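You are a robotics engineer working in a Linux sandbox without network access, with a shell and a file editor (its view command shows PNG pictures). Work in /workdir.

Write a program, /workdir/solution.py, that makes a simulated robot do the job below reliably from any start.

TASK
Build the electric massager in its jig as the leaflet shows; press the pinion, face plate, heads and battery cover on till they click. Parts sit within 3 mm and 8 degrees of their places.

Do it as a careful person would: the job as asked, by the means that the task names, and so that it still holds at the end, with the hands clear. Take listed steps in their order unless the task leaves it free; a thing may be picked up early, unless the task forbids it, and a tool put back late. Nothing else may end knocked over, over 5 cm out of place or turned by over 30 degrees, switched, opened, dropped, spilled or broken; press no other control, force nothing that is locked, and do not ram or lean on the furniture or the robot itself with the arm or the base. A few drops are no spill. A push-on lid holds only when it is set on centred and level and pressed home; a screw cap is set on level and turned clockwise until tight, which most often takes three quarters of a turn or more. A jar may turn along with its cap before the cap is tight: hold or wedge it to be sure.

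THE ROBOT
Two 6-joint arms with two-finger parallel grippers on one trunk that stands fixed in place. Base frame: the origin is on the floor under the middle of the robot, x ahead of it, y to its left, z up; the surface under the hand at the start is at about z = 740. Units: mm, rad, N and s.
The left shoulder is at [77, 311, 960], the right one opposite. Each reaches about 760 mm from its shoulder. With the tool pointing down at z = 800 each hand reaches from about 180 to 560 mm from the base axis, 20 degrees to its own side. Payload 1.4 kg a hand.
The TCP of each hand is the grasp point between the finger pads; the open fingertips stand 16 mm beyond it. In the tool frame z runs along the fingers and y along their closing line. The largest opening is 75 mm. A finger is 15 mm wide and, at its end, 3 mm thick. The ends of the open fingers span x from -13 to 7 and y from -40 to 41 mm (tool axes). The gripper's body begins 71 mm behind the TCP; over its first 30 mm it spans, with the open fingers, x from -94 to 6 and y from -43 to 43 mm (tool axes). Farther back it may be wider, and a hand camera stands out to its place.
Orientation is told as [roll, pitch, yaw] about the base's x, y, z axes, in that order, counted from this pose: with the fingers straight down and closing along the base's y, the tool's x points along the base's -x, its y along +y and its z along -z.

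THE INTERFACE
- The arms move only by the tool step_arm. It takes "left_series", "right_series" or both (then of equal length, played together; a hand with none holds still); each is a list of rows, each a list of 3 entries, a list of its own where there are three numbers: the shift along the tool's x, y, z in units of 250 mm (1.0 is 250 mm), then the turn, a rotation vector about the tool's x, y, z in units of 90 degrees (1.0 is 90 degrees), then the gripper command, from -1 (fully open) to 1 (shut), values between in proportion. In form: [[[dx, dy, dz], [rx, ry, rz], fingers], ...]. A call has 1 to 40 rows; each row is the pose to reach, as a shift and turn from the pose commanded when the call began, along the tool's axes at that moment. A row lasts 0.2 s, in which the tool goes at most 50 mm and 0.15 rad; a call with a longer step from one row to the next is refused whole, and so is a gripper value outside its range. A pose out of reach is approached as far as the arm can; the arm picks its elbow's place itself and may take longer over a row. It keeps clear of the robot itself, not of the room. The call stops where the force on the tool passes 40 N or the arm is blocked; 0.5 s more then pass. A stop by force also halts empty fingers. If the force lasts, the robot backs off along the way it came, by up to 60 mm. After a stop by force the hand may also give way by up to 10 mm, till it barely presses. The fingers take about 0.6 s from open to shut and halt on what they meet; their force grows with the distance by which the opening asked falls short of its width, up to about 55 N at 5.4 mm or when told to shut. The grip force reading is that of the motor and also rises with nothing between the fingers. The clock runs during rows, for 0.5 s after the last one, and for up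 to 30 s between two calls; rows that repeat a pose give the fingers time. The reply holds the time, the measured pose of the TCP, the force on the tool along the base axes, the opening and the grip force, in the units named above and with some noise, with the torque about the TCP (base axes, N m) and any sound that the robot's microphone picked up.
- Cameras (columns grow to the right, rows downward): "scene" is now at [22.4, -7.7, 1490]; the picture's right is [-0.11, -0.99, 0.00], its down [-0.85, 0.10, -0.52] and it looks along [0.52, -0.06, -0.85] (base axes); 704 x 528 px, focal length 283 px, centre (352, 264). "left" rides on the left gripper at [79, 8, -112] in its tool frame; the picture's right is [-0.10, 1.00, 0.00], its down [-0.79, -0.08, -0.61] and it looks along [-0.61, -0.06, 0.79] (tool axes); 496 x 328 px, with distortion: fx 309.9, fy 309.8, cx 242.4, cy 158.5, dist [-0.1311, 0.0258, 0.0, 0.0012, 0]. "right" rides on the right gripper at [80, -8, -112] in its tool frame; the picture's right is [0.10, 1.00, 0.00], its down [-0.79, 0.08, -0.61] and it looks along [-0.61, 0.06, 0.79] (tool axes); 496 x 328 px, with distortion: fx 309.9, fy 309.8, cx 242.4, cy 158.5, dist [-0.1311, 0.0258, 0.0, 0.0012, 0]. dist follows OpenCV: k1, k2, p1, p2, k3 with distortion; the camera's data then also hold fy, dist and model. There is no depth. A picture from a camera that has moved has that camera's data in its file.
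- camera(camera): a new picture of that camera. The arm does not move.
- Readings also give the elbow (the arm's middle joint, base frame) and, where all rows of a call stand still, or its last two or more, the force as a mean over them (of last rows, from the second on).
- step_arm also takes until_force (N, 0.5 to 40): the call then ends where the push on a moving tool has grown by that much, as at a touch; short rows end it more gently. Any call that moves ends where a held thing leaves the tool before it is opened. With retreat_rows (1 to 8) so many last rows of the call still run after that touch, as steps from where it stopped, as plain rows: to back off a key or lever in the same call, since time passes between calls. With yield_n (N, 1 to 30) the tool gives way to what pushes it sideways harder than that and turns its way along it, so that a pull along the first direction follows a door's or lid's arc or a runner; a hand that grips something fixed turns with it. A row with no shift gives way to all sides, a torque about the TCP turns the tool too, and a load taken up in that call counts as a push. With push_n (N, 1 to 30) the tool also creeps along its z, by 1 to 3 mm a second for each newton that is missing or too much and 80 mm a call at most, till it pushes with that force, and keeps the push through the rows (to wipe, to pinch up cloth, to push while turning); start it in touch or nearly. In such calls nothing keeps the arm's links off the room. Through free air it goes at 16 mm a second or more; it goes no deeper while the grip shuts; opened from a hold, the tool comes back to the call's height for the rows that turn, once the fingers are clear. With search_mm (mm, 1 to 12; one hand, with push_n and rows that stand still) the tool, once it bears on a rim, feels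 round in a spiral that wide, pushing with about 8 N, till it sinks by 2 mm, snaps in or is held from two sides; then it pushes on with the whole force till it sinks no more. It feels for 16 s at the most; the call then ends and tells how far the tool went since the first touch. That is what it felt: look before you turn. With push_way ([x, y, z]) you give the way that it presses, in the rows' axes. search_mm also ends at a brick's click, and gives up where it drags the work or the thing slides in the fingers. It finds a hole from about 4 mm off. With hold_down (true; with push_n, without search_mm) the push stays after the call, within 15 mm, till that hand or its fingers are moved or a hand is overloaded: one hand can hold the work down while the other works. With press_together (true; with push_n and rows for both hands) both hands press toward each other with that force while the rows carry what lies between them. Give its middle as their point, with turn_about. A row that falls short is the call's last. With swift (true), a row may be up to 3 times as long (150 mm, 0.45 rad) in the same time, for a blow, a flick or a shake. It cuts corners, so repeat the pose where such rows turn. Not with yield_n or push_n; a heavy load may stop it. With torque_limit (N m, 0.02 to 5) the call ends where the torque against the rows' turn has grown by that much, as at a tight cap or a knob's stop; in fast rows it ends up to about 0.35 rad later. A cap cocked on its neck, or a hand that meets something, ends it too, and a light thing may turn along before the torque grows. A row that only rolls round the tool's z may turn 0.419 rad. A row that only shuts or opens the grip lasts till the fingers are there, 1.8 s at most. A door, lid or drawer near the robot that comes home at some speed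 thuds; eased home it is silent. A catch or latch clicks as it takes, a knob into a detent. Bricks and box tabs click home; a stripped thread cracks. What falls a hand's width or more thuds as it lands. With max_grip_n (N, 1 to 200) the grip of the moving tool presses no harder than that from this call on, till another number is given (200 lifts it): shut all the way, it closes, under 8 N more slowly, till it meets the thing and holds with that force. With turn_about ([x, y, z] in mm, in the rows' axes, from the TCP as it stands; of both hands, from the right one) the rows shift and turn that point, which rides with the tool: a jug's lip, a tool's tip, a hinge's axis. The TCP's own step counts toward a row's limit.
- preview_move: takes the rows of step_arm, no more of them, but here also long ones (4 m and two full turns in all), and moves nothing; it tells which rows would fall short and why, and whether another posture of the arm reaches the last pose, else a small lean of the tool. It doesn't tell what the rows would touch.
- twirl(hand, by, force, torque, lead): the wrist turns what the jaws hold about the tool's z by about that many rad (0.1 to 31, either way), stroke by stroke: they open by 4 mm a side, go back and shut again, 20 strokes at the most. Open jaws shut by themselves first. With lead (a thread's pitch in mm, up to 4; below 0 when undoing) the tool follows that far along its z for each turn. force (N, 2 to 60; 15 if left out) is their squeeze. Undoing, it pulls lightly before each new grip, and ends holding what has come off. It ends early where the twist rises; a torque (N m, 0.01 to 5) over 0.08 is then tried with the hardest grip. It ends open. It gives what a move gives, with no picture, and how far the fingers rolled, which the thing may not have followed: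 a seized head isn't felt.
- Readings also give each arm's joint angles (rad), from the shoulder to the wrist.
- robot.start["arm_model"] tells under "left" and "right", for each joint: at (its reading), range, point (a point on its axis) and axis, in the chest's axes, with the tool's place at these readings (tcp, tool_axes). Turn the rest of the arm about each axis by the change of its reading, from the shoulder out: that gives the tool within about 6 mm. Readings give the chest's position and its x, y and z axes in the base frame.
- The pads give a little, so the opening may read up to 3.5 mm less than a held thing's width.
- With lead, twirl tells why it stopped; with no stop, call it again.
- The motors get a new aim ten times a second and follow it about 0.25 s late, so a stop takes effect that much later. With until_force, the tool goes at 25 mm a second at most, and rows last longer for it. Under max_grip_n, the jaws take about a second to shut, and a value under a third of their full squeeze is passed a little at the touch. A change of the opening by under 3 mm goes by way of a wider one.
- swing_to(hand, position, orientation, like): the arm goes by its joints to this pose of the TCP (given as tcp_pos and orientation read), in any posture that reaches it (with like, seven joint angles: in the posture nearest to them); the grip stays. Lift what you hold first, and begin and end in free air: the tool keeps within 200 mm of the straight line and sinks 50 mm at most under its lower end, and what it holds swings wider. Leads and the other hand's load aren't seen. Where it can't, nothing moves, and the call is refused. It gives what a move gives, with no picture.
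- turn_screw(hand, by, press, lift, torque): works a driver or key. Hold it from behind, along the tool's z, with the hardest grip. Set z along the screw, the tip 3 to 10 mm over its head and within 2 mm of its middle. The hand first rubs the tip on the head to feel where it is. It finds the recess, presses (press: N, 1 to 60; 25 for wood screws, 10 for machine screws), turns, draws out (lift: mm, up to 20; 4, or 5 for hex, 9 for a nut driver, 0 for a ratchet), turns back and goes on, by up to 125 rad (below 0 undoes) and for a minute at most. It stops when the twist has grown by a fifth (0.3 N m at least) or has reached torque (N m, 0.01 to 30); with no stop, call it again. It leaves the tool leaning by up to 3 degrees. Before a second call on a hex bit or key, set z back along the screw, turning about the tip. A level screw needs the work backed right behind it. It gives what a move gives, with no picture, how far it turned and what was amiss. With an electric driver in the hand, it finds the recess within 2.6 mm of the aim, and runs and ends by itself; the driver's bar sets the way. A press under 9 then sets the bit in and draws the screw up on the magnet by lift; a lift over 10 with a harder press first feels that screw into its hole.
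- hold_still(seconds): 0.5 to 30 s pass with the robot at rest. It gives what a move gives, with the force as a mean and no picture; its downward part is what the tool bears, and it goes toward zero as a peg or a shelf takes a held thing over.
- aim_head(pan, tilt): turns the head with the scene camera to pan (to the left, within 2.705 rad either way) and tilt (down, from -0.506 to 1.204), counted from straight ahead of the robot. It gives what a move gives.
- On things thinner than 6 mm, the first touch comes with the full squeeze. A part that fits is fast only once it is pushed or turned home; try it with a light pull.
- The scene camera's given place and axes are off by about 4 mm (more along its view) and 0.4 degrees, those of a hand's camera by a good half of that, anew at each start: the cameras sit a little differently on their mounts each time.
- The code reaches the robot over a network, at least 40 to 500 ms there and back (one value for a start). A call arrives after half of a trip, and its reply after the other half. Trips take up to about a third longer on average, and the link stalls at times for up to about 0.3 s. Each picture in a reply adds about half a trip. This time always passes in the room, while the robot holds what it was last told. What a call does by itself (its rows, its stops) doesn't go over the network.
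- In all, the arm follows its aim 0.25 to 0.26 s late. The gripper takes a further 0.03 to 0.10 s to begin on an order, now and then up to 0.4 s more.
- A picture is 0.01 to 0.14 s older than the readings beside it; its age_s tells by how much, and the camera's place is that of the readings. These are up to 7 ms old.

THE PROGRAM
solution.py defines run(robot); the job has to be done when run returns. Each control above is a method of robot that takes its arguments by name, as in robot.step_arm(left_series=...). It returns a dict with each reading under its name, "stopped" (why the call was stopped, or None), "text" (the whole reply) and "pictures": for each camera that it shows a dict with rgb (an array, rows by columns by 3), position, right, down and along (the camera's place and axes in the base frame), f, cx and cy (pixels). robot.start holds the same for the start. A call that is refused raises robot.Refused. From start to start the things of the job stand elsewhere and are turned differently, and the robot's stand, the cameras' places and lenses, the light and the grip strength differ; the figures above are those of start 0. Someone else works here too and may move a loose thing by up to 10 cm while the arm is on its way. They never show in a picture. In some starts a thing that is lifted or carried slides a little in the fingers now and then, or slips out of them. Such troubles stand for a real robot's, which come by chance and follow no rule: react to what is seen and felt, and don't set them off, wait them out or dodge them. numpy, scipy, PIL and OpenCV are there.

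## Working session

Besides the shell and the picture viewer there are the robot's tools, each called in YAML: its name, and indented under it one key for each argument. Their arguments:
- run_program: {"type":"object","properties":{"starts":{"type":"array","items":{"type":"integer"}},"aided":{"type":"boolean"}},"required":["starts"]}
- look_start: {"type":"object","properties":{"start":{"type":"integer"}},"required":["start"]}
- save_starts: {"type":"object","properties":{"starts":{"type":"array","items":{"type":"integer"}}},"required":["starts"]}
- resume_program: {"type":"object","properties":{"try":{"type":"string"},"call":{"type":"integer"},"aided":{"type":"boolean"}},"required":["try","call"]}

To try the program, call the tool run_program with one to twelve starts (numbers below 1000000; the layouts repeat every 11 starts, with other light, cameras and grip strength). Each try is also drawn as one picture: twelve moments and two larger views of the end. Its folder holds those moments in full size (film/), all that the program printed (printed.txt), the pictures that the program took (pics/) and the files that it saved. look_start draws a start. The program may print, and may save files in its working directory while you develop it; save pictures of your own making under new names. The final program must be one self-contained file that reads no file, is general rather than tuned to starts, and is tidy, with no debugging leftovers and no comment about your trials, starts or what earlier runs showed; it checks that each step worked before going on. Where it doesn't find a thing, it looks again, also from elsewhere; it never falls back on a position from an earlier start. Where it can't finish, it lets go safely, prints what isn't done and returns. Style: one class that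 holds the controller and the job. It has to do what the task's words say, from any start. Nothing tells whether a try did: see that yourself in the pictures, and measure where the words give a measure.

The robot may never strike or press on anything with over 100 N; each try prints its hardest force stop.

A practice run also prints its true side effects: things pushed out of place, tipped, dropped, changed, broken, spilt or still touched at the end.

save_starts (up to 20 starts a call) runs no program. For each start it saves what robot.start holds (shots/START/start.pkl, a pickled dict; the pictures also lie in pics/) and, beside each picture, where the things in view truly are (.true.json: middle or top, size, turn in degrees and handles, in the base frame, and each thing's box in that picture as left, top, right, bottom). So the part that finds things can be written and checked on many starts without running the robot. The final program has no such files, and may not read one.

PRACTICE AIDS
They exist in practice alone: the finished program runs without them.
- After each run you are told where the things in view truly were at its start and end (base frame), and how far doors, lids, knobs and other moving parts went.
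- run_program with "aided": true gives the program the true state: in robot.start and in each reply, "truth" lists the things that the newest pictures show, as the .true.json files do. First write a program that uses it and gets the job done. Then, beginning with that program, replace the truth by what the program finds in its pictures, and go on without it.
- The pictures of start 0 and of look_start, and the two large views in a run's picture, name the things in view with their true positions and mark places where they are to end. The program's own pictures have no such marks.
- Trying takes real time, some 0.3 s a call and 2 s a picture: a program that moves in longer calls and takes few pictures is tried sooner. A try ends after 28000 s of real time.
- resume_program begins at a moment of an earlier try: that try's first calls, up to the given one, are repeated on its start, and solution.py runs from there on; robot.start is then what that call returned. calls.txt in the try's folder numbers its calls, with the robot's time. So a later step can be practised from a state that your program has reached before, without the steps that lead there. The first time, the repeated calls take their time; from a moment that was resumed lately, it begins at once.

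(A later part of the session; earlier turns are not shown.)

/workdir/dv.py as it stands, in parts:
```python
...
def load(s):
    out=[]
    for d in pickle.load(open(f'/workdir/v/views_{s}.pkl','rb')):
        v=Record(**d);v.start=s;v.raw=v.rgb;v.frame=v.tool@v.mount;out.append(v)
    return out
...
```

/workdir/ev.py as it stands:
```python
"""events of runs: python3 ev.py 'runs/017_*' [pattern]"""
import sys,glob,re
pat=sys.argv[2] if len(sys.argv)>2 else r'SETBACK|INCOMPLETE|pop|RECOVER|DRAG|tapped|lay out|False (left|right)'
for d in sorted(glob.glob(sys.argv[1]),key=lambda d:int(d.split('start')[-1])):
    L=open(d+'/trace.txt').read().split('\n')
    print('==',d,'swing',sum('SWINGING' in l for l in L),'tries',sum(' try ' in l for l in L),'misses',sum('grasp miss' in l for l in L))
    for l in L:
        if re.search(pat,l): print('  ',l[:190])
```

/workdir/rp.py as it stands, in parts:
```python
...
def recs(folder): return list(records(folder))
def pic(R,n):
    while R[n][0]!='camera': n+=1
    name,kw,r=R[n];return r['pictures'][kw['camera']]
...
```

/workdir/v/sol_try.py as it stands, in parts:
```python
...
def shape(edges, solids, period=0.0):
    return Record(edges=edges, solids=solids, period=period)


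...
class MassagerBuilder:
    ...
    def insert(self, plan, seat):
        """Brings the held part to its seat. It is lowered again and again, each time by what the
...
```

```bash
cd /workdir && cp -r src v/src_020 && python3 ev.py 'runs/020_*' | cut -c1-170 | head -120
```

```text
== runs/020_start44 swing 1 tries 17 misses 21
   209 t491 SETBACK the head isn't where it was 
   261 t595 PLAN switch False left 16 [25.0 25.0] False [10.2 9.9] 2.4 [428.5 412.5] [370.0 -0.01] [0.00 0.00] 
   295 t678 PLAN battery False left 18 [25.0 25.0] False [12.0 14.4] 2.8 [462.0 244.9] [370.0 0.00] [0.00 0.00] 
== runs/020_start45 swing 2 tries 17 misses 22
   265 t582 PLAN battery False left 42 [30.0 30.0] False [13.6 14.4] 2.9 [618.6 259.1] [390.0 -0.00] [0.00 0.00] 
== runs/020_start46 swing 5 tries 15 misses 25
   126 t258 PLAN gear False left 12 [50.0 50.0] False [10.3 10.8] 2.8 [736.7 376.9] [490.0 300.0] [0.00 0.00] 
   157 t314 PLAN face plate False right 16 [35.0 35.0] False [11.4 12.4] 2.8 [653.9 -97.0] [410.0 120.0] [0.00 0.00] 
   275 t555 PLAN switch False left 42 [40.0 40.0] False [9.0 10.0] 2.0 [651.9 487.9] [410.0 40.0] [0.00 0.00] 
   313 t635 PLAN battery False right 18 [25.0 25.0] False [13.4 14.4] 1.1 [512.7 -58.9] [390.0 0.00] [0.00 0.00] 
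   342 t704 HEARD pop 
   351 t719 tapped face plate [1.1 0.56 -0.57] [-2.4 0.40 3.8] 3 
== runs/020_start47 swing 0 tries 23 misses 23
   148 t312 DRAG right [-98.9 -14.7 0.00] 55.0 1.0 
   256 t554 PLAN switch False left 42 [40.0 40.0] False [9.0 10.0] 2.3 [706.6 250.5] [410.0 -20.0] [0.00 0.00] 
   354 t750 INCOMPLETE stopped in row 3 (right hand): the arm was blocked; the commanded pose is now the measured one 53.0  | stops so far: 1 / stopped in row 3 (right ha
   366 t770 INCOMPLETE stopped in row 4 (right hand): the arm was blocked; the commanded pose is now the measured one 53.0  | stops so far: 2 / stopped in row 4 (right ha
== runs/020_start48 swing 4 tries 0 misses 4
    44 t134 PLAN motor False left 24 [44.0 44.0] False [15.0 15.0] 2.2 [669.8 40.9] [430.0 40.0] [0.00 0.00] 
    53 t164 INCOMPLETE stopped in row 11 (left hand): the held thing left the tool; the commanded pose is now the measured one 0.00  | stopped in row 11 (left hand): the 
    53 t164 SETBACK the motor slipped out 
    53 t164 RECOVER motor 0.00 22.3 [603.6 18.9 916.3] 
    75 t254 PLAN head False right 26 [25.0 25.0] False [4.7 5.9] 2.9 [437.1 -162.1] [450.0 -60.0] [0.00 0.00] 
    90 t317 PLAN motor False right 24 [2.0 2.0] False [2.4 11.2] 2.3 [528.2 -168.8] [390.0 -540.0] [90.0 90.0] 
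    92 t327 SETBACK the motor doesn't lie as it was thought to 
    95 t334 PLAN motor False right 24 [7.9 6.0] False [1.1 10.9] 2.2 [544.1 -145.5] [390.0 -540.0] [91.9 90.0] 
    97 t343 SETBACK the motor doesn't lie as it was thought to 
   100 t349 PLAN motor False right 24 [15.5 14.0] False [3.1 10.1] 2.3 [525.4 -166.6] [390.0 -540.0] [88.5 90.0] 
   103 t359 SETBACK the motor doesn't lie as it was thought to 
   106 t367 PLAN motor False right 24 [10.3 10.0] False [1.00 10.5] 2.2 [543.6 -146.2] [390.0 -540.0] [90.3 90.0] 
   108 t376 SETBACK the motor doesn't lie as it was thought to 
   111 t383 PLAN motor False right 24 [3.3 2.0] False [2.9 11.2] 2.3 [526.3 -137.3] [390.0 -540.0] [91.3 90.0] 
   114 t395 SETBACK the motor doesn't lie as it was thought to 
   117 t402 PLAN motor False right 24 [6.4 6.0] False [2.2 10.9] 2.2 [515.3 -157.2] [390.0 -540.0] [89.6 90.0] 
   119 t412 SETBACK the motor doesn't lie as it was thought to 
   122 t418 PLAN motor False right 24 [13.8 14.0] False [2.5 10.1] 2.3 [527.0 -169.1] [390.0 -540.0] [90.2 90.0] 
   125 t428 SETBACK the motor doesn't lie as it was thought to 
   128 t435 PLAN motor False right 24 [13.5 14.0] False [2.8 10.2] 2.3 [542.3 -141.4] [390.0 -540.0] [89.5 90.0] 
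   130 t446 SETBACK the motor doesn't lie as it was thought to 
   133 t452 PLAN motor False right 24 [18.1 18.0] False [0.61 9.9] 2.2 [523.5 -141.1] [390.0 -540.0] [90.1 90.0] 
   136 t462 SETBACK the motor doesn't lie as it was thought to 
   139 t470 PLAN motor False right 24 [26.2 26.0] False [0.85 9.4] 2.3 [546.6 -160.6] [390.0 -540.0] [90.2 90.0] 
   141 t479 SETBACK the motor doesn't lie as it was thought to 
   144 t486 PLAN motor False right 24 [10.2 10.0] False [2.6 10.5] 2.2 [510.9 -155.9] [390.0 -540.0] [89.8 90.0] 
   146 t492 SETBACK the motor doesn't lie as it was thought to 
   149 t498 PLAN motor False right 24 [4.7 6.0] False [2.6 10.9] 2.2 [526.1 -169.0] [390.0 -540.0] [88.7 90.0] 
   151 t508 SETBACK the motor doesn't lie as it was thought to 
== runs/020_start49 swing 2 tries 16 misses 23
   105 t254 SETBACK the gear isn't where it was 
   259 t555 PLAN switch False left 16 [25.0 25.0] False [8.9 9.9] 2.4 [565.2 393.6] [370.0 0.00] [0.00 0.00] 
== runs/020_start50 swing 13 tries 15 misses 23
    43 t122 lay out battery True 
    43 t122 PLAN battery False right 18 [35.0 35.0] False [3.7 14.4] 2.9 [634.2 -23.3] [490.0 -280.0] [0.00 0.00] 
    81 t208 SETBACK the pinion isn't where it was 
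== runs/020_start51 swing 0 tries 14 misses 24
    58 t156 INCOMPLETE stopped in row 11 (right hand): the held thing left the tool; the commanded pose is now the measured one 0.00  | stopped in row 11 (right hand): th
    58 t156 SETBACK the motor slipped out 
    58 t156 RECOVER motor 0.00 22.6 [435.6 21.6 896.9] 
== runs/020_start52 swing 16 tries 29 misses 23
   178 t393 PLAN head False right 26 [25.0 25.0] False [4.9 5.9] 2.4 [409.2 -303.2] [370.0 0.00] [0.00 0.00] 
   215 t480 PLAN head False right 26 [40.0 40.0] False [4.2 6.0] 2.9 [670.2 -73.1] [370.0 -0.00] [0.00 0.00] 
   302 t666 PLAN battery False left 18 [30.0 30.0] False [13.4 14.4] 2.4 [612.1 330.0] [390.0 20.0] [0.00 0.00] 
   439 t931 SETBACK the battery cover won't go in 
   439 t931 RECOVER battery cover 55.0 55.0 [539.8 -13.7 810.7] 
   444 t943 INCOMPLETE stopped in row 3 (right hand): the force on the tool passed its limit at 44 N (the readings are from after the stop); the commanded pose is now the
   460 t976 SETBACK the battery cover doesn't lie as it was thought to 
   463 t986 PLAN battery cover False right 55 [35.6 40.0] False [15.0 14.5] 2.3 [384.6 -141.9] [392.2 -152.2] [91.6 16.0] 
   465 t992 SETBACK the battery cover doesn't lie as it was thought to 
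   468 t1000 PLAN battery cover False right 54 [42.5 40.0] False [14.0 11.2] 2.4 [398.3 -155.5] [389.6 -148.0] [90.5 8.0] 
   471 t1011 SETBACK the battery cover doesn't lie as it was thought to 
   474 t1019 PLAN battery cover False right 55 [23.2 36.0] False [15.0 15.0] 2.1 [399.7 -116.0] [393.2 -128.8] [91.2 32.0] 
   476 t1026 SETBACK the battery cover doesn't lie as it was thought to 
   479 t1034 PLAN battery cover False right 55 [41.9 40.0] False [15.0 9.9] 2.4 [419.6 -107.4] [409.7 -111.1] [89.9 8.0] 
   481 t1038 SETBACK the battery cover doesn't lie as it was thought to 
   484 t1046 PLAN battery cover False right 55 [22.1 36.0] False [15.0 15.0] 2.1 [370.2 -102.3] [373.3 -106.1] [90.1 32.0] 
   486 t1052 SETBACK the battery cover doesn't lie as it was thought to 
   491 t1069 SETBACK the battery cover doesn't lie as it was thought to 
   494 t1077 PLAN battery cover False right 55 [26.0 40.0] False [15.0 15.0] 2.2 [436.4 -103.7] [438.6 -110.6] [90.0 24.0] 
   496 t1084 SETBACK the battery cover doesn't lie as it was thought to 
   499 t1092 PLAN battery cover False right 54 [6.4 10.0] False [15.0 15.0] 2.4 [413.7 -106.8] [490.0 -200.0] [86.4 90.0] 
   501 t1100 SETBACK the battery cover doesn't lie as it was thought to 
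   504 t1108 PLAN battery cover False right 55 [9.6 10.4] False [15.0 15.0] 2.4 [405.9 -116.5] [490.0 -200.0] [89.1 90.0] 
   506 t1113 SETBACK the battery cover doesn't lie as it was thought to 
   509 t1122 PLAN battery cover False right 54 [39.6 36.0] False [15.0 14.8] 2.0 [365.0 -108.7] [372.8 -118.9] [91.6 16.0] 
   511 t1128 SETBACK the battery cover doesn't lie as it was thought to 
   514 t1136 PLAN battery cover False right 55 [19.5 40.0] False [15.0 15.0] 2.0 [359.0 -153.0] [361.2 -143.8] [91.5 32.0] 
   516 t1142 SETBACK the battery cover doesn't lie as it was thought to 
   521 t1157 SETBACK the battery cover doesn't lie as it was thought to 
== runs/020_start53 swing 9 tries 14 misses 21
   261 t565 PLAN battery False left 18 [25.0 25.0] False [13.4 14.4] 2.4 [284.0 116.9] [350.0 -40.0] [0.00 0.00] 
== runs/020_start54 swing 2 tries 15 misses 24
   115 t332 SETBACK the pinion isn't gripped well 
   324 t878 PLAN battery False left 42 [25.0 25.0] False [4.1 14.4] 2.8 [581.5 139.2] [350.0 -40.0] [0.00 0.00] 
```

```bash
cd /workdir && cut -c1-200 runs/020_start48/trace.txt | grep -v " new " | head -70
```

```text
  1 t2 SYNC before left [0.47 0.12 -0.13 0.02 0.00 -0.53] 
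  2 t3 SYNC after True [0.47 0.12 -0.13 0.02 0.00 -0.53]  | 
  4 t8 SYNC before right [0.38 0.03 -0.03 -0.00 0.00 0.38] 
  5 t9 SYNC after True [0.38 0.03 -0.03 -0.00 0.00 0.38]  | 
 19 t47 calibrated 6 [0.25 -0.18 0.23 -0.08 0.22 0.66 0.21 0.14 0.04] [-1.3 -0.08 -0.68] [-1.6 1.3 2.1 -0.05 0.00 0.00] [440.8 -283.4 740.0] -0.65 
 32 t92 calibrated 6 [-0.87 0.42 0.66 -0.80 -2.0 4.9 -0.63 0.50 0.59] [1.7 -1.9 4.0] [-1.5 0.55 1.2 -0.03 -0.01 0.01] [442.0 -284.5 740.0] -0.18 
 44 t134 found 14 1 
 44 t134 PLAN motor False left 24 [44.0 44.0] False [15.0 15.0] 2.2 [669.8 40.9] [430.0 40.0] [0.00 0.00] 
 47 t151 sight motor 0.40 0.33 140 [-7.5 -4.9 -0.70 0.13 -0.09 -0.01] 
 49 t155 sight motor 0.37 0.33 151 [-0.16 -0.12 0.36 0.15 0.12 0.07] 
 49 t155 grasp miss [-0.28 0.00 -1.7 -0.04 0.09 0.21] 
 51 t159 sight motor 0.41 0.33 150 [-0.41 0.06 0.18 0.10 0.17 0.10] 
 51 t159 grasp miss [-0.01 -0.04 -0.20 -0.16 -0.12 0.02] 
 52 t161 gripped 22.3 60.4 
 53 t164 INCOMPLETE stopped in row 11 (left hand): the held thing left the tool; the commanded pose is now the measured one 0.00  | stopped in row 11 (left hand): the held thing left the tool; the com
 53 t164 SETBACK the motor slipped out 
 53 t164 RECOVER motor 0.00 22.3 [603.6 18.9 916.3] 
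 57 t171 SYNC before left [-2.4 -3.8 3.0 -6.7 -0.30 -1.8] 
 58 t172 SYNC after True [0.66 -1.5 -0.90 3.9 1.3 -0.57]  | 
 62 t186 odd [518.0 -127.0] 0.52 0.39 89.9 
 62 t186 odd [633.5 33.5] 0.45 0.33 89.9 
 62 t186 odd [614.0 -1.0] 0.48 0.33 89.6 
 71 t231 odd [617.0 -133.1] 0.24 0.38 89.7 
 73 t240 odd [636.5 14.8] 0.28 0.33 90.5 
 73 t240 odd [299.0 40.3] 0.23 0.45 89.9 
 75 t254 odd [543.5 -171.1] 0.46 0.40 89.9 
 75 t254 odd [602.0 -207.1] 0.45 0.41 90.0 
 75 t254 odd [593.0 -270.1] 0.36 0.43 90.3 
 75 t254 FALLEN motor [528.1 -168.9 752.0] [-0.14 0.99 0.00] 
 75 t254 PLAN head False right 26 [25.0 25.0] False [4.7 5.9] 2.9 [437.1 -162.1] [450.0 -60.0] [0.00 0.00] 
 77 t290 sight head 0.67 0.33 188 [4.1 3.3 1.9 0.13 -0.00 -0.33] 
 79 t295 sight head 0.55 0.33 178 [-0.22 0.75 -0.37 0.08 0.02 0.07] 
 79 t295 grasp miss [3.1 0.97 0.85 0.19 -0.60 0.08] 
 81 t299 sight head 0.54 0.33 178 [0.13 -0.29 0.32 0.05 -0.08 0.01] 
 81 t299 grasp miss [2.7 0.93 1.9 0.11 -0.14 0.25] 
 82 t301 gripped 24.8 59.1 
 86 t312 set down [452.4 -58.4 742.8] 742.7 [-1.7 -1.4 5.7] 
 90 t317 sight head 0.72 0.33 187 [0.70 -0.39 3.6 0.23 -0.08 0.07] 
 90 t317 PLAN motor False right 24 [2.0 2.0] False [2.4 11.2] 2.3 [528.2 -168.8] [390.0 -540.0] [90.0 90.0] 
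 92 t327 sight motor 0.40 0.25 133 [15.9 23.4 -0.16 -1.3 -1.7 91.3] 
 92 t327 SETBACK the motor doesn't lie as it was thought to 
 95 t334 PLAN motor False right 24 [7.9 6.0] False [1.1 10.9] 2.2 [544.1 -145.5] [390.0 -540.0] [91.9 90.0] 
 97 t343 sight motor 0.44 0.25 114 [-18.7 -21.1 1.6 2.5 3.0 -99.7] 
 97 t343 SETBACK the motor doesn't lie as it was thought to 
100 t349 PLAN motor False right 24 [15.5 14.0] False [3.1 10.1] 2.3 [525.4 -166.6] [390.0 -540.0] [88.5 90.0] 
102 t359 SWINGING [1.6 -0.13 0.18 0.09 -0.17 -0.01] 
103 t359 sight motor 0.45 0.25 118 [18.2 20.4 -2.0 -1.3 -1.7 102.0] 
103 t359 SETBACK the motor doesn't lie as it was thought to 
106 t367 PLAN motor False right 24 [10.3 10.0] False [1.00 10.5] 2.2 [543.6 -146.2] [390.0 -540.0] [90.3 90.0] 
108 t376 sight motor 0.47 0.25 134 [-17.3 8.9 1.6 0.83 -0.68 76.6] 
108 t376 SETBACK the motor doesn't lie as it was thought to 
111 t383 PLAN motor False right 24 [3.3 2.0] False [2.9 11.2] 2.3 [526.3 -137.3] [390.0 -540.0] [91.3 90.0] 
113 t395 SWINGING [-0.52 -1.9 -0.27 -0.16 -0.02 -0.01] 
114 t395 sight motor 0.39 0.25 127 [-10.9 -19.9 -0.92 -1.4 -1.3 91.2] 
114 t395 SETBACK the motor doesn't lie as it was thought to 
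117 t402 PLAN motor False right 24 [6.4 6.0] False [2.2 10.9] 2.2 [515.3 -157.2] [390.0 -540.0] [89.6 90.0] 
119 t412 sight motor 0.45 0.25 99 [11.7 -12.0 1.2 -0.43 0.43 90.0] 
119 t412 SETBACK the motor doesn't lie as it was thought to 
122 t418 PLAN motor False right 24 [13.8 14.0] False [2.5 10.1] 2.3 [527.0 -169.1] [390.0 -540.0] [90.2 90.0] 
124 t428 SWINGING [1.4 -0.48 -0.09 -0.02 -0.20 -0.06] 
125 t428 sight motor 0.45 0.25 103 [15.3 27.8 -0.05 0.38 0.74 120.1] 
125 t428 SETBACK the motor doesn't lie as it was thought to 
128 t435 PLAN motor False right 24 [13.5 14.0] False [2.8 10.2] 2.3 [542.3 -141.4] [390.0 -540.0] [89.5 90.0] 
130 t446 sight motor 0.43 0.25 117 [-18.8 0.30 -1.7 0.62 -0.27 67.1] 
130 t446 SETBACK the motor doesn't lie as it was thought to 
133 t452 PLAN motor False right 24 [18.1 18.0] False [0.61 9.9] 2.2 [523.5 -141.1] [390.0 -540.0] [90.1 90.0] 
135 t462 SWINGING [-0.36 -1.7 -0.72 -0.16 -0.03 -0.00] 
136 t462 sight motor 0.46 0.25 121 [23.1 -19.5 0.72 0.02 -0.02 -97.0] 
136 t462 SETBACK the motor doesn't lie as it was thought to 
139 t470 PLAN motor False right 24 [26.2 26.0] False [0.85 9.4] 2.3 [546.6 -160.6] [390.0 -540.0] [90.2 90.0] 
```

```bash
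cd /workdir && awk '$1>=335 && $1<=460' runs/020_start52/trace.txt | cut -c1-170 | grep -v SWING | head -130
```

```text
338 t742 rests at [0.24 0.38 0.33 -0.24 -0.03 0.06] 0.81 
338 t742 PLAN battery cover True right 56 [40.0 40.0] 156 [15.0 8.7] 2.5 [384.4 -141.2] [541.3 -9.7] [0.00 0.00] 
340 t747 sight battery cover 0.90 0.33 139 [-0.30 0.66 -1.7 0.19 -0.24 -0.02] 
342 t750 sight battery cover 0.82 0.33 164 [-0.47 2.3 -0.19 0.20 -0.34 -0.14] 
342 t750 grasp miss [-1.6 1.8 1.0 0.04 -0.13 -0.25] 
344 t754 sight battery cover 0.81 0.33 164 [-0.12 0.49 -0.19 0.04 -0.07 -0.03] 
344 t754 grasp miss [-1.6 -0.23 -0.50 0.01 -0.06 -0.09] 
345 t756 gripped 55.0 50.3 
347 t761 held 0.84 0.84 [0.01 -0.06 0.02 -0.02 -0.01 -0.00] [0.10 -0.53 0.28 -0.10 -0.21 0.15] 
347 t761 align [2.4 -1.3 35.2 -0.83 -0.16 -0.01] [0.00 0.00 0.00] 
349 t764 held 0.81 0.81 [0.02 -0.11 0.04 -0.03 -0.06 0.03] [0.09 -0.62 0.31 -0.09 -0.22 0.13] 
349 t764 align [0.76 0.97 26.5 0.11 -0.03 0.16] [0.00 0.00 0.00] 
349 t764 try [-0.60 -0.36 0.00] [-0.00 0.00 0.00] 
350 t770 lowered [-0.08 0.86 6.1] [2.5 -0.10 4.8] 
351 t771 urged [0.13 0.86 5.8] [2.5 -0.30 5.8] 
352 t772 pressed [0.36 -0.73 5.4] [4.1 1.0 8.5] 6 
353 t774 pressed [-1.2 -0.83 3.1] [-3.6 -1.0 11.6] 10 
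354 t775 pressed [-1.6 -1.9 2.0] [-2.5 -1.7 15.4] 14 
355 t776 pressed [-2.7 -3.0 0.32] [-2.3 -1.1 19.4] 18 
356 t778 pressed [-6.0 -2.9 -4.1] [-4.9 -2.7 23.9] 22 
358 t778 held 0.56 0.51 [0.02 -1.1 0.41 -0.19 -0.27 -0.06] [0.33 -1.8 3.0 -0.34 0.03 0.18] 
358 t778 align [0.61 -0.40 5.0 0.45 0.09 0.01] [-0.06 0.82 -0.60] 
359 t780 HEARD snap 
359 t780 try [-0.81 -0.12 0.00] [-0.00 0.00 0.00] 
360 t786 lowered [3.6 0.07 9.8] [-0.40 -1.5 2.4] 
361 t786 held 0.82 0.83 [-0.00 -0.13 0.05 -0.01 0.04 0.09] [0.19 -0.45 0.83 0.23 -0.48 0.23] 
361 t786 align [0.32 -5.4 3.0 0.05 0.23 -0.09] [0.14 -1.9 1.4] 
362 t787 try [-1.00 3.1 0.00] [-0.00 0.00 0.00] 
363 t793 lowered [-0.87 -6.5 3.7] [-0.10 -3.7 2.6] 
364 t794 urged [-0.62 -6.5 3.0] [-0.30 -2.1 5.4] 
365 t795 home [-0.57 -6.3 2.7] [2.4 -2.7 8.3] 
366 t797 pressed [-1.2 -8.1 1.8] [-0.60 -1.4 7.7] 6 
367 t798 pressed [-1.2 -9.1 0.61] [-2.3 -1.3 11.1] 10 
368 t800 pressed [-2.1 -9.4 -0.66] [2.5 -0.20 16.2] 14 
369 t801 pressed [-3.4 -9.4 -2.0] [-0.20 -0.80 20.3] 18 
370 t802 pressed [-6.0 -10.6 -4.3] [-2.6 -2.4 23.5] 22 
372 t802 held 0.83 0.83 [0.03 -0.07 0.03 -0.01 -0.13 0.02] [0.18 -0.43 0.96 0.63 -0.49 0.29] 
372 t802 align [-0.35 -4.2 2.6 0.28 0.11 -0.53] [0.12 -1.9 1.4] 
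373 t804 try [-0.59 4.0 0.00] [0.13 -2.0 0.00] 
374 t810 lowered [3.9 -1.9 10.2] [1.8 -2.1 7.1] 
376 t810 held 0.82 0.81 [0.02 0.06 0.00 0.11 -0.16 0.07] [0.22 -0.04 1.0 2.0 -0.48 0.27] 
376 t810 align [-0.54 -6.9 5.0 0.01 0.43 -0.50] [0.24 -3.7 3.4] 
377 t812 try [-0.19 4.0 0.00] [-0.13 2.0 0.00] 
378 t818 lowered [-1.6 -8.0 5.2] [0.80 -3.7 6.6] 
379 t819 urged [-1.6 -7.9 5.0] [3.0 -3.2 8.1] 
380 t822 pressed [-2.0 -10.1 4.0] [-3.3 -1.5 7.1] 6 
381 t823 pressed [-1.9 -11.8 2.7] [-2.9 -0.80 10.7] 10 
382 t824 pressed [-2.0 -12.6 1.6] [-2.3 -0.10 15.6] 14 
383 t826 pressed [-2.8 -13.1 0.43] [-0.30 -1.1 20.5] 18 
384 t827 pressed [-5.2 -14.4 -2.4] [-4.1 -0.40 21.7] 22 
386 t827 held 0.82 0.75 [0.05 0.36 -0.02 0.47 -0.39 0.07] [0.23 0.32 1.1 3.3 -0.41 0.21] 
386 t827 align [0.11 -6.5 4.9 -0.27 0.70 -0.04] [0.28 -3.6 3.4] 
387 t829 try [-0.34 4.0 0.00] [-1.1 -0.09 0.00] 
388 t835 lowered [2.2 -2.6 11.9] [4.2 -1.4 8.7] 
390 t835 held 0.82 0.42 [0.20 1.9 -0.19 2.9 -0.73 0.18] [0.13 -0.87 1.2 2.1 -0.20 0.07] 
390 t835 align [-0.28 -5.8 4.8 0.27 0.17 -0.54] [0.25 -3.6 3.4] 
391 t836 try [-0.83 4.0 0.00] [1.1 0.08 -0.00] 
392 t843 lowered [-0.56 -6.6 10.1] [3.3 -1.8 3.0] 
394 t843 held 0.83 0.83 [0.00 0.01 -0.01 -0.00 -0.00 -0.01] [0.02 -0.02 -0.00 -0.09 -0.14 -0.02] 
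394 t843 align [-0.17 -4.8 9.1 -1.8 0.02 -0.44] [0.26 -3.5 3.4] 
395 t845 try [-0.07 4.0 0.00] [-0.00 0.00 0.00] 
396 t851 lowered [-1.5 -6.0 9.7] [-0.30 -2.2 2.7] 
398 t851 held 0.84 0.84 [0.01 0.00 -0.00 -0.01 -0.05 -0.03] [0.02 0.02 -0.04 -0.14 -0.14 -0.00] 
398 t851 align [-0.93 -3.1 7.7 -2.1 0.25 -0.38] [0.13 -1.7 1.4] 
399 t853 try [0.49 4.0 0.00] [0.26 -3.5 0.00] 
400 t859 lowered [-1.0 -5.0 6.1] [1.9 -0.90 1.9] 
401 t860 urged [-1.4 -5.1 3.4] [4.4 -0.70 3.9] 
402 t861 home [-1.3 -5.4 2.7] [2.7 -0.20 5.4] 
403 t863 pressed [-2.0 -6.9 1.4] [0.60 -0.40 8.6] 6 
404 t864 pressed [-2.5 -7.2 -0.09] [0.10 -0.70 11.7] 10 
405 t866 pressed [-3.3 -7.6 -1.3] [-1.6 -2.4 14.7] 14 
406 t867 pressed [-4.1 -8.2 -2.4] [1.2 -0.50 20.3] 18 
407 t868 pressed [-6.2 -9.4 -4.8] [1.3 -0.80 24.0] 22 
409 t868 held 0.83 0.83 [0.01 0.07 -0.02 0.04 -0.05 -0.05] [0.03 0.14 0.09 0.65 -0.14 -0.05] 
409 t868 align [-0.41 -3.9 2.8 0.26 0.07 -0.30] [0.13 -1.7 1.4] 
410 t871 try [0.64 4.0 0.00] [-0.26 3.5 0.00] 
411 t878 lowered [3.3 -1.0 10.8] [1.7 -1.2 2.6] 
412 t878 held 0.84 0.83 [0.01 0.21 -0.07 0.19 -0.10 -0.08] [0.09 0.62 0.14 2.5 -0.28 -0.01] 
412 t878 align [-0.35 -5.9 5.0 -0.22 0.33 -0.16] [0.29 -3.5 3.3] 
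413 t879 try [0.70 4.0 0.00] [-0.93 -2.1 0.00] 
414 t886 lowered [-1.00 -7.3 7.5] [5.0 -1.5 3.3] 
415 t888 urged [-1.2 -7.6 4.8] [-1.0 -3.1 3.8] 
416 t890 pressed [-1.6 -9.0 3.7] [-0.90 -0.40 5.1] 6 
417 t891 pressed [-1.6 -10.1 2.5] [-0.10 -0.20 11.0] 10 
418 t892 pressed [-2.9 -10.3 1.1] [-4.4 -2.2 14.1] 14 
419 t893 pressed [-3.3 -11.2 0.49] [-2.1 -2.6 17.8] 18 
420 t895 pressed [-5.3 -12.2 -2.2] [-0.50 0.30 22.8] 22 
422 t895 held 0.83 0.76 [0.01 0.50 -0.20 0.53 -0.19 -0.16] [0.12 0.74 0.28 3.4 -0.29 0.02] 
422 t895 align [-0.30 -6.1 5.0 -0.32 0.17 -0.27] [0.27 -3.5 3.3] 
423 t897 try [0.19 4.0 0.00] [0.94 2.1 -0.00] 
424 t904 lowered [2.7 -2.7 16.5] [3.5 -0.90 5.2] 
425 t904 held 0.83 0.79 [0.03 0.41 -0.17 0.42 -0.21 -0.07] [0.09 0.74 0.20 3.3 -0.22 -0.04] 
425 t904 align [-0.34 -4.9 9.4 -2.3 0.73 -0.49] [0.28 -3.4 3.3] 
426 t906 try [0.95 4.0 0.00] [1.3 -1.9 0.00] 
427 t913 lowered [-1.0 -6.5 7.2] [1.0 -1.0 2.8] 
428 t914 urged [-1.2 -6.6 6.0] [3.7 -0.40 4.3] 
429 t916 pressed [-1.5 -8.4 4.4] [-0.90 -1.1 3.4] 6 
430 t917 pressed [-1.8 -9.5 3.2] [-2.1 -1.8 8.1] 10 
431 t918 pressed [-2.0 -10.3 2.0] [-1.8 -1.2 11.3] 14 
432 t920 pressed [-2.7 -10.8 1.0] [1.9 0.00 17.9] 18 
433 t921 pressed [-4.5 -10.8 -0.24] [-3.7 -1.1 20.9] 22 
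435 t921 held 0.83 0.51 [0.04 1.3 -0.15 2.4 -0.21 0.11] [0.10 0.09 0.31 2.4 -0.24 -0.18] 
435 t921 align [-0.34 -5.6 4.8 0.19 0.06 -0.40] [0.27 -3.4 3.3] 
436 t924 try [1.8 4.0 0.00] [-1.3 1.9 0.00] 
437 t930 lowered [0.81 -3.3 9.1] [-1.3 -3.4 6.3] 
438 t930 held 0.82 0.81 [-0.01 0.14 -0.06 0.13 0.01 -0.00] [0.05 0.44 0.01 1.4 -0.21 -0.10] 
438 t930 align [-0.52 -5.6 5.1 -0.20 0.26 -0.34] [0.29 -3.4 3.3] 
439 t931 SETBACK the battery cover won't go in 
439 t931 RECOVER battery cover 55.0 55.0 [539.8 -13.7 810.7] 
444 t943 INCOMPLETE stopped in row 3 (right hand): the force on the tool passed its limit at 44 N (the readings are from after the stop); the commanded pose is now the me
447 t947 set down [375.6 -138.5 760.2] 754.5 [-9.8 -7.4 23.8] 
451 t952 sight battery cover 0.27 0.48 98 [2.4 0.54 4.0 -0.01 -0.01 -0.36] 
455 t959 SYNC before right [-2.4 -26.0 -12.3 12.2 -6.5 -0.74] 
456 t960 SYNC after True [0.73 -10.9 -12.2 7.7 -2.6 0.36]  | stops so far: 1, the hardest at 44 N
458 t964 odd [371.0 -129.2] 0.85 0.32 6.3 
458 t964 FALLEN battery cover [408.7 -124.3 741.0] [-0.07 -0.09 0.99] 
458 t964 PLAN battery cover True right 56 [40.0 40.0] 156 [15.0 8.7] 2.2 [408.9 -125.1] [541.3 -9.7] [0.00 0.00] 
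460 t976 sight battery cover 0.69 0.25 121 [-24.4 -16.8 27.3 -1.7 100.5 -71.7] 
460 t976 SETBACK the battery cover doesn't lie as it was thought to 
```

```bash
cd /workdir && cat rp.py; ls runs/020_start48/ov | tr '\n' ' '
```

```text
"""helpers: picture of record n"""
from devwrap import *
def recs(folder): return list(records(folder))
def pic(R,n):
    while R[n][0]!='camera': n+=1
    name,kw,r=R[n];return r['pictures'][kw['camera']]
def show(folder,ns,cols=3,path='/workdir/v/m.png',scale=1.0,crop=(0,0,704,528)):
    import mont
    R=recs(folder);ims=[]
    for n in ns:
        im=np.ascontiguousarray(np.asarray(pic(R,n)['rgb'],np.uint8)[::-1,::-1,::-1][crop[1]:crop[3],crop[0]:crop[2]]);cv2.putText(im,str(n),(3,14),0,0.5,(0,255,255),1);ims.append(cv2.resize(im,None,fx=scale,fy=scale))
    mont.mont(ims,path,cols,flip=False)
if __name__=='__main__':
    z=sys.argv[1]=='-z';a=sys.argv[1+z:]
    show(a[0],[int(x) for x in a[1:]],*((4,'/workdir/v/m.png',1.6,(140,128,360,328)) if z else ()))
047_0.jpg 049_0.jpg 051_0.jpg 075_0.jpg 077_0.jpg 079_0.jpg 081_0.jpg 090_0.jpg 092_0.jpg 097_0.jpg 103_0.jpg 108_0.jpg 114_0.jpg 119_0.jpg 125_0.jpg 130_0.jpg 136_0.jpg 141_0.jpg 146_0.jpg 151_0.jpg 
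```

```bash
cd /workdir && cat an12.py; for s in 44 45 46 47 49 50 51 53 54; do echo == $s; awk '/PLAN battery cover True/{p=1} p' runs/020_start$s/trace.txt | grep -E "PLAN|align|lowered|pressed|HEARD|INCOMPLETE|home|urged" | cut -c1-130; done
```

```text
"""insertion sequences: python3 an12.py 'runs/017_*' pinion"""
import sys,glob,re
num=r'-?\d+\.?\d*'
for d in sorted(glob.glob(sys.argv[1]),key=lambda d:int(d.split('start')[-1])):
    cur=None;out=[]
    for l in open(d+'/trace.txt'):
        w=l.split()
        m=re.search(r'PLAN (.*?) (True|False) (\w+) (\d+) (\S+)',l)
        if m:
            cur=m.group(1) if m.group(2)=='True' else None
            if cur==sys.argv[2]: out.append(f'\n{d[-2:]} #{w[0]} {m.group(3)[0]} w{m.group(4)} L{m.group(5)[:2]}:')
        if cur!=sys.argv[2]: continue
        v=re.findall(r'\[([^\]]*)\]',l);v=[[float(x) for x in re.findall(num,a)] for a in v]
        if w[2]=='try': out.append('\n    >' if out[-1][0]!='\n' else '>')
        if w[2]=='lowered': out.append(f'L({v[0][0]:.1f},{v[0][1]:.1f}){v[0][2]:.1f}/{v[1][2]:.0f}')
        if w[2] in('urged','home','pressed'): out.append(f'{w[2][0]}{v[0][2]:.1f}/{v[1][2]:.0f}')
        if w[2]=='HEARD': out.append(w[3].upper())
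        if w[2]=='SETBACK': out.append('SETBACK')
        if w[2]=='rests': out.append('rests'+str(v[0][:3]))
    print(' '.join(out),end='')
print()
== 44
327 t757 PLAN battery cover True right 56 [35.0 35.0] 170 [15.0 8.7] 2.8 [409.7 -168.4] [539.2 -61.4] [0.00 0.00] 
334 t776 align [-0.65 0.79 37.7 -0.08 -0.55 -0.15] [0.00 0.00 0.00] 
336 t780 align [1.0 -2.1 26.8 -0.81 -0.14 -0.03] [0.00 0.00 0.00] 
338 t783 align [0.52 0.65 25.7 0.06 -0.12 -0.17] [0.00 0.00 0.00] 
339 t789 lowered [0.23 0.05 6.0] [1.2 -0.80 6.0] 
340 t790 urged [0.23 0.24 5.7] [-0.40 -1.3 6.3] 
341 t792 pressed [0.24 -1.0 4.7] [-1.5 -0.30 7.5] 6 
342 t793 pressed [0.01 -1.8 3.5] [3.2 -0.40 13.5] 10 
343 t794 pressed [-0.42 -2.8 1.9] [1.4 1.2 15.4] 14 
344 t796 pressed [-2.0 -3.2 0.04] [1.3 0.40 18.4] 18 
345 t797 HEARD snap 
345 t797 pressed [-5.1 -5.9 -7.3] [-1.1 -2.5 22.1] 22 
== 45
305 t664 PLAN battery cover True right 56 [25.0 25.0] 159 [15.0 8.7] 3.0 [505.2 -367.7] [539.9 -64.7] [0.00 0.00] 
312 t686 align [-3.1 -4.3 31.2 -1.5 0.04 -0.07] [0.00 0.00 0.00] 
314 t689 align [-0.88 0.27 27.4 0.21 -0.32 -0.12] [0.00 0.00 0.00] 
315 t695 lowered [-0.94 -0.84 5.9] [1.9 0.00 6.8] 
316 t696 urged [-0.70 -0.57 5.6] [2.5 0.00 7.2] 
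317 t698 pressed [-1.6 -1.3 4.3] [-1.6 -0.90 7.6] 6 
318 t699 pressed [-0.98 -2.4 2.8] [1.6 0.60 13.2] 10 
319 t700 pressed [-2.2 -3.0 1.1] [-0.40 -0.30 15.4] 14 
320 t701 pressed [-3.1 -3.6 -0.97] [1.1 1.1 18.9] 18 
321 t703 HEARD snap 
321 t703 pressed [-4.1 -4.7 -7.6] [4.1 1.2 23.2] 22 
== 46
354 t724 PLAN battery cover True right 54 [40.0 40.0] 390 [15.0 1.4] 1.6 [496.9 -289.6] [593.7 36.9] [0.00 0.00] 
362 t747 align [0.22 0.79 35.6 -0.33 -0.63 0.57] [0.00 0.00 0.00] 
364 t750 align [-3.3 2.1 23.8 0.31 -0.33 -0.02] [0.00 0.00 0.00] 
366 t754 align [-0.35 2.0 25.0 -0.25 0.11 0.18] [0.00 0.00 0.00] 
367 t760 lowered [-0.47 0.50 4.4] [-0.80 0.10 3.3] 
368 t761 HEARD snap 
368 t761 urged [-0.79 0.58 0.96] [-2.7 -0.70 4.3] 
369 t762 pressed [-3.8 2.5 -1.8] [-2.0 -0.70 5.2] 6 
== 47
334 t709 PLAN battery cover True right 54 [30.0 30.0] 381 [15.0 1.0] 1.8 [473.8 -314.2] [593.3 -62.9] [0.00 0.00] 
343 t730 align [0.60 -0.77 36.7 -0.20 -0.03 0.67] [0.00 0.00 0.00] 
345 t733 align [-0.81 2.2 26.5 0.42 -0.99 -0.88] [0.00 0.00 0.00] 
347 t736 align [-0.92 0.92 25.1 0.04 0.11 -0.04] [0.00 0.00 0.00] 
348 t742 lowered [1.9 2.3 5.3] [-1.5 -1.3 4.4] 
349 t743 urged [2.8 1.8 5.1] [0.20 1.2 4.3] 
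350 t744 pressed [1.5 3.0 3.7] [0.40 0.80 7.6] 6 
351 t746 pressed [0.57 3.8 2.2] [1.5 1.6 14.1] 10 
352 t747 pressed [-1.5 3.1 0.03] [-1.5 -0.90 17.2] 14 
353 t748 pressed [-2.8 2.9 -1.9] [-0.90 -0.10 21.1] 18 
354 t750 INCOMPLETE stopped in row 3 (right hand): the arm was blocked; the commanded pose is now the measured one 53.0  | stops s
354 t750 pressed [2.8 4.3 5.6] [-0.90 0.00 3.4] 22 
355 t750 align [5.2 1.1 5.0 -0.13 -0.07 -0.19] [1.0 0.06 -0.82] 
360 t762 lowered [-0.31 -0.53 5.0] [0.50 0.80 3.1] 
361 t762 urged [1.2 0.19 5.0] [1.0 0.40 3.5] 
362 t764 pressed [0.07 0.49 3.3] [-3.0 -1.1 5.7] 6 
363 t765 pressed [-1.1 0.92 1.4] [1.3 1.1 11.9] 10 
364 t767 pressed [-2.6 -0.05 -0.72] [0.50 0.50 17.2] 14 
365 t768 pressed [-4.0 -0.38 -3.1] [-3.1 1.1 20.0] 18 
366 t770 INCOMPLETE stopped in row 4 (right hand): the arm was blocked; the commanded pose is now the measured one 53.0  | stops s
366 t770 pressed [-1.3 -1.4 -0.34] [0.60 -0.30 4.4] 22 
367 t770 align [-2.1 -0.31 3.9 -0.74 -4.7 1.1] [-0.34 -0.03 0.26] 
372 t781 lowered [0.43 -0.07 7.0] [2.0 1.7 6.3] 
373 t782 urged [0.67 0.02 6.8] [0.60 1.1 7.0] 
374 t784 pressed [-0.22 -0.07 5.7] [-1.2 -0.50 7.4] 6 
375 t785 pressed [-0.81 0.49 4.2] [1.7 1.3 12.6] 10 
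376 t787 pressed [-2.9 0.57 2.2] [-1.1 -0.40 15.8] 14 
377 t788 pressed [-5.3 0.08 -0.74] [0.00 0.50 20.2] 18 
378 t789 pressed [-6.1 -0.47 -2.8] [-1.0 -0.20 24.3] 22 
379 t789 align [-0.49 -0.26 5.0 -1.1 0.12 0.33] [-0.42 -0.03 0.36] 
381 t797 lowered [3.3 1.5 14.5] [1.1 1.0 7.2] 
382 t797 align [-1.3 2.3 7.0 0.51 -0.43 0.79] [0.28 0.02 -0.23] 
384 t804 lowered [1.9 -1.5 7.3] [1.2 1.6 7.5] 
385 t805 urged [2.2 -1.4 7.1] [0.90 2.0 8.0] 
386 t807 pressed [1.3 -0.90 5.6] [-1.8 -0.30 8.0] 6 
387 t808 pressed [0.18 0.03 4.5] [0.50 0.90 13.4] 10 
388 t809 pressed [-1.4 -0.62 2.4] [-0.30 -0.70 16.1] 14 
389 t811 pressed [-3.0 -0.99 0.42] [-1.0 0.30 20.2] 18 
390 t812 pressed [-4.9 -1.4 -2.5] [-0.70 -0.40 23.9] 22 
391 t812 align [1.5 -2.6 4.4 -0.94 0.58 0.23] [-0.42 -0.03 0.36] 
393 t819 HEARD snap 
393 t819 lowered [3.8 -0.45 9.4] [1.6 2.4 7.1] 
== 49
309 t663 PLAN battery cover True right 56 [35.0 35.0] 173 [15.0 8.7] 2.8 [391.9 -272.1] [539.9 -112.2] [0.00 0.00] 
317 t677 align [0.60 -4.5 39.5 -0.49 -0.29 -0.66] [0.00 0.00 0.00] 
319 t680 align [-2.0 2.4 28.0 -0.14 -0.46 0.57] [0.00 0.00 0.00] 
321 t684 align [-1.5 0.36 23.4 -0.52 0.15 0.00] [0.00 0.00 0.00] 
322 t689 lowered [0.43 0.13 5.7] [-1.1 0.30 4.5] 
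323 t690 urged [0.58 0.79 6.0] [2.5 -1.8 6.6] 
324 t692 pressed [0.05 1.2 5.2] [0.50 0.50 8.4] 6 
325 t693 pressed [0.17 0.32 4.0] [-3.1 -0.10 10.7] 10 
326 t694 pressed [-0.24 -0.50 3.1] [-3.5 -0.20 15.8] 14 
327 t696 pressed [-0.12 -1.0 1.8] [1.5 -0.20 19.6] 18 
328 t697 pressed [-2.0 -2.6 -1.1] [0.30 0.00 22.8] 22 
329 t697 align [0.50 2.1 5.0 -0.08 -0.34 0.03] [-0.03 0.63 -0.49] 
331 t704 lowered [3.4 3.0 7.5] [0.30 -0.20 3.4] 
332 t705 urged [3.5 3.2 7.4] [0.10 0.00 4.0] 
333 t707 pressed [2.8 2.7 6.3] [-3.8 -0.60 6.0] 6 
334 t708 HEARD snap 
334 t708 pressed [2.9 2.4 4.6] [1.1 -1.1 11.2] 10 
== 50
329 t696 PLAN battery cover True right 56 [25.0 25.0] 163 [15.0 8.7] 3.0 [381.0 -401.9] [542.6 -112.3] [0.00 0.00] 
337 t713 align [2.4 -1.1 34.7 -0.65 -0.22 0.22] [0.00 0.00 0.00] 
340 t716 align [1.4 1.1 25.8 -0.03 -0.13 0.08] [0.00 0.00 0.00] 
341 t722 lowered [-0.79 -0.40 6.4] [0.80 -0.40 5.0] 
342 t723 urged [-0.64 -0.42 6.2] [0.30 -0.30 5.1] 
343 t724 pressed [-0.71 -1.7 5.1] [2.1 1.7 9.8] 6 
344 t725 pressed [-1.1 -2.0 3.7] [-1.5 0.10 10.7] 10 
345 t727 pressed [-1.1 -3.0 1.0] [1.6 0.40 16.3] 14 
346 t728 HEARD snap 
346 t728 pressed [-2.4 -4.0 -4.0] [0.50 -1.5 17.4] 18 
== 51
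306 t651 PLAN battery cover True right 56 [25.0 25.0] 158 [15.0 8.7] 3.0 [371.1 -497.2] [541.9 -162.6] [0.00 0.00] 
315 t678 align [1.3 -3.6 35.8 -0.72 -0.11 -0.22] [0.00 0.00 0.00] 
317 t681 align [-0.92 1.9 25.7 -0.00 -0.09 0.34] [0.00 0.00 0.00] 
319 t684 align [-2.0 -0.39 25.0 0.45 -0.14 0.25] [0.00 0.00 0.00] 
321 t688 align [-0.43 0.31 26.1 -0.13 0.31 0.13] [0.00 0.00 0.00] 
322 t694 lowered [-0.90 -0.86 6.2] [1.1 1.5 5.9] 
323 t695 urged [-0.70 -0.96 6.0] [1.6 0.00 6.6] 
324 t696 pressed [-1.4 -0.53 5.3] [-3.3 0.20 8.3] 6 
325 t697 pressed [-1.5 -0.36 4.8] [3.3 0.30 12.4] 10 
326 t699 pressed [-1.7 -0.87 3.5] [-0.70 -0.30 16.6] 14 
327 t700 HEARD snap 
327 t700 pressed [-1.4 -2.2 -1.8] [-0.50 -0.20 18.6] 18 
== 53
296 t638 PLAN battery cover True right 56 [40.0 40.0] 159 [15.0 8.7] 2.4 [561.6 -301.5] [488.2 38.5] [0.00 0.00] 
309 t668 align [0.29 -1.8 36.2 -0.16 -0.30 0.52] [0.00 0.00 0.00] 
312 t671 align [-1.0 -0.44 26.2 0.44 -0.17 0.07] [0.00 0.00 0.00] 
313 t677 lowered [-0.78 0.46 4.9] [-0.90 -1.7 4.2] 
314 t678 urged [-0.72 0.34 4.9] [-0.70 -1.6 6.0] 
315 t680 pressed [-0.11 -1.3 3.6] [-0.70 -1.1 6.9] 6 
316 t681 pressed [0.40 -2.4 2.9] [-2.3 -0.80 11.4] 10 
317 t683 pressed [-0.02 -3.1 2.2] [-3.0 -2.6 14.7] 14 
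318 t684 pressed [-0.40 -3.9 0.83] [-1.5 -2.1 20.2] 18 
319 t685 HEARD snap 
319 t685 pressed [-0.26 -6.5 -3.0] [-5.7 -4.2 23.4] 22 
== 54
357 t951 PLAN battery cover True right 56 [35.0 35.0] 177 [15.0 8.7] 2.8 [469.2 -224.0] [488.5 37.1] [0.00 0.00] 
364 t969 align [1.4 -3.7 36.0 -0.57 -0.08 -0.35] [0.00 0.00 0.00] 
366 t972 align [-0.74 -3.0 27.1 -0.41 -0.24 0.18] [0.00 0.00 0.00] 
368 t976 align [0.63 -0.71 24.0 -0.20 0.14 0.00] [0.00 0.00 0.00] 
369 t982 lowered [-0.18 -0.56 2.9] [0.80 -1.6 3.1] 
370 t983 HEARD snap 
370 t983 home [-0.18 -0.79 1.6] [-0.10 -2.7 4.6] 
371 t985 pressed [-0.49 -2.1 0.59] [-3.7 -2.4 7.3] 6 
```

```bash
cd /workdir && cat mont.py && python3 - <<'EOF'
import json,glob
for t in json.load(open(glob.glob('/workdir/shots/0/pics/*scene*.true.json')[0]))['things'] if isinstance(json.load(open(glob.glob('/workdir/shots/0/pics/*scene*.true.json')[0])),dict) else json.load(open(glob.glob('/workdir/shots/0/pics/*scene*.true.json')[0])):
    print(t['name'],t.get('size'),t.get('centre'))
EOF
python3 - <<'EOF'
import sys;sys.path.insert(0,'/workdir')
from rp import *
R=recs('runs/020_start52')
ims=[np.asarray(pic(R,n)['rgb'],np.uint8)[::-1,::-1,::-1] for n in (349,357,371)]
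ims=[cv2.resize(i[60:,80:420],None,fx=2,fy=2,interpolation=cv2.INTER_CUBIC) for i in ims]
ov=cv2.imread('runs/020_start52/ov/372_0.jpg');ov=cv2.resize(ov,ims[0].shape[1::-1])
cv2.imwrite('v/m.png',np.vstack([np.hstack(ims[:2]),np.hstack([ims[2],ov])]))
EOF
```

```text
import sys,cv2,numpy as np,os
def mont(files,out,cols=3,scale=1.0,flip=True,crop=None):
    ims=[]
    for f in files:
        im=cv2.imread(f) if isinstance(f,str) else f
        if flip and im.shape[:2]==(328,496): im=im[::-1,::-1]
        if crop: im=im[crop[1]:crop[3],crop[0]:crop[2]]
        im=cv2.resize(im,None,fx=scale,fy=scale,interpolation=cv2.INTER_CUBIC)
        if isinstance(f,str): cv2.putText(im,os.path.basename(f),(3,14),0,0.5,(0,255,255),1)
        ims.append(im)
    h=max(i.shape[0] for i in ims);w=max(i.shape[1] for i in ims)
    rows=(len(ims)+cols-1)//cols
    M=np.zeros((rows*h,cols*w,3),np.uint8)
    for k,i in enumerate(ims): M[k//cols*h:k//cols*h+i.shape[0],k%cols*w:k%cols*w+i.shape[1]]=i
    cv2.imwrite(out,M)
if __name__=='__main__':
    mont(sys.argv[4:],sys.argv[1],int(sys.argv[2]),float(sys.argv[3]))
small motor [24.0, 24.0, 40.0] [628.0, 167.0, 760.0]
nylon gear [32.0, 32.0, 26.0] [495.0, 313.0, 753.0]
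nylon gear [32.0, 32.0, 26.0] [556.0, 179.0, 753.0]
nylon gear [32.0, 32.0, 26.0] [383.0, 51.0, 753.0]
nylon gear [32.0, 32.0, 26.0] [503.0, 389.0, 753.0]
battery pack [18.0, 42.0, 18.0] [462.0, 242.0, 749.0]
switch module [16.0, 42.0, 18.0] [430.0, 409.0, 749.0]
brass pinion [17.0, 17.0, 12.0] [632.0, 309.0, 746.0]
face plate [94.0, 94.0, 19.0] [581.0, -172.0, 749.0]
massage head [26.0, 26.0, 24.0] [330.0, -326.0, 752.0]
massage head [26.0, 26.0, 24.0] [354.0, -263.0, 752.0]
massage head [26.0, 26.0, 24.0] [602.0, -304.0, 752.0]
battery cover [54.0, 56.0, 22.0] [413.0, -169.0, 751.0]
massager housing [151.0, 94.0, 55.0] [540.0, -14.0, 775.0]
```

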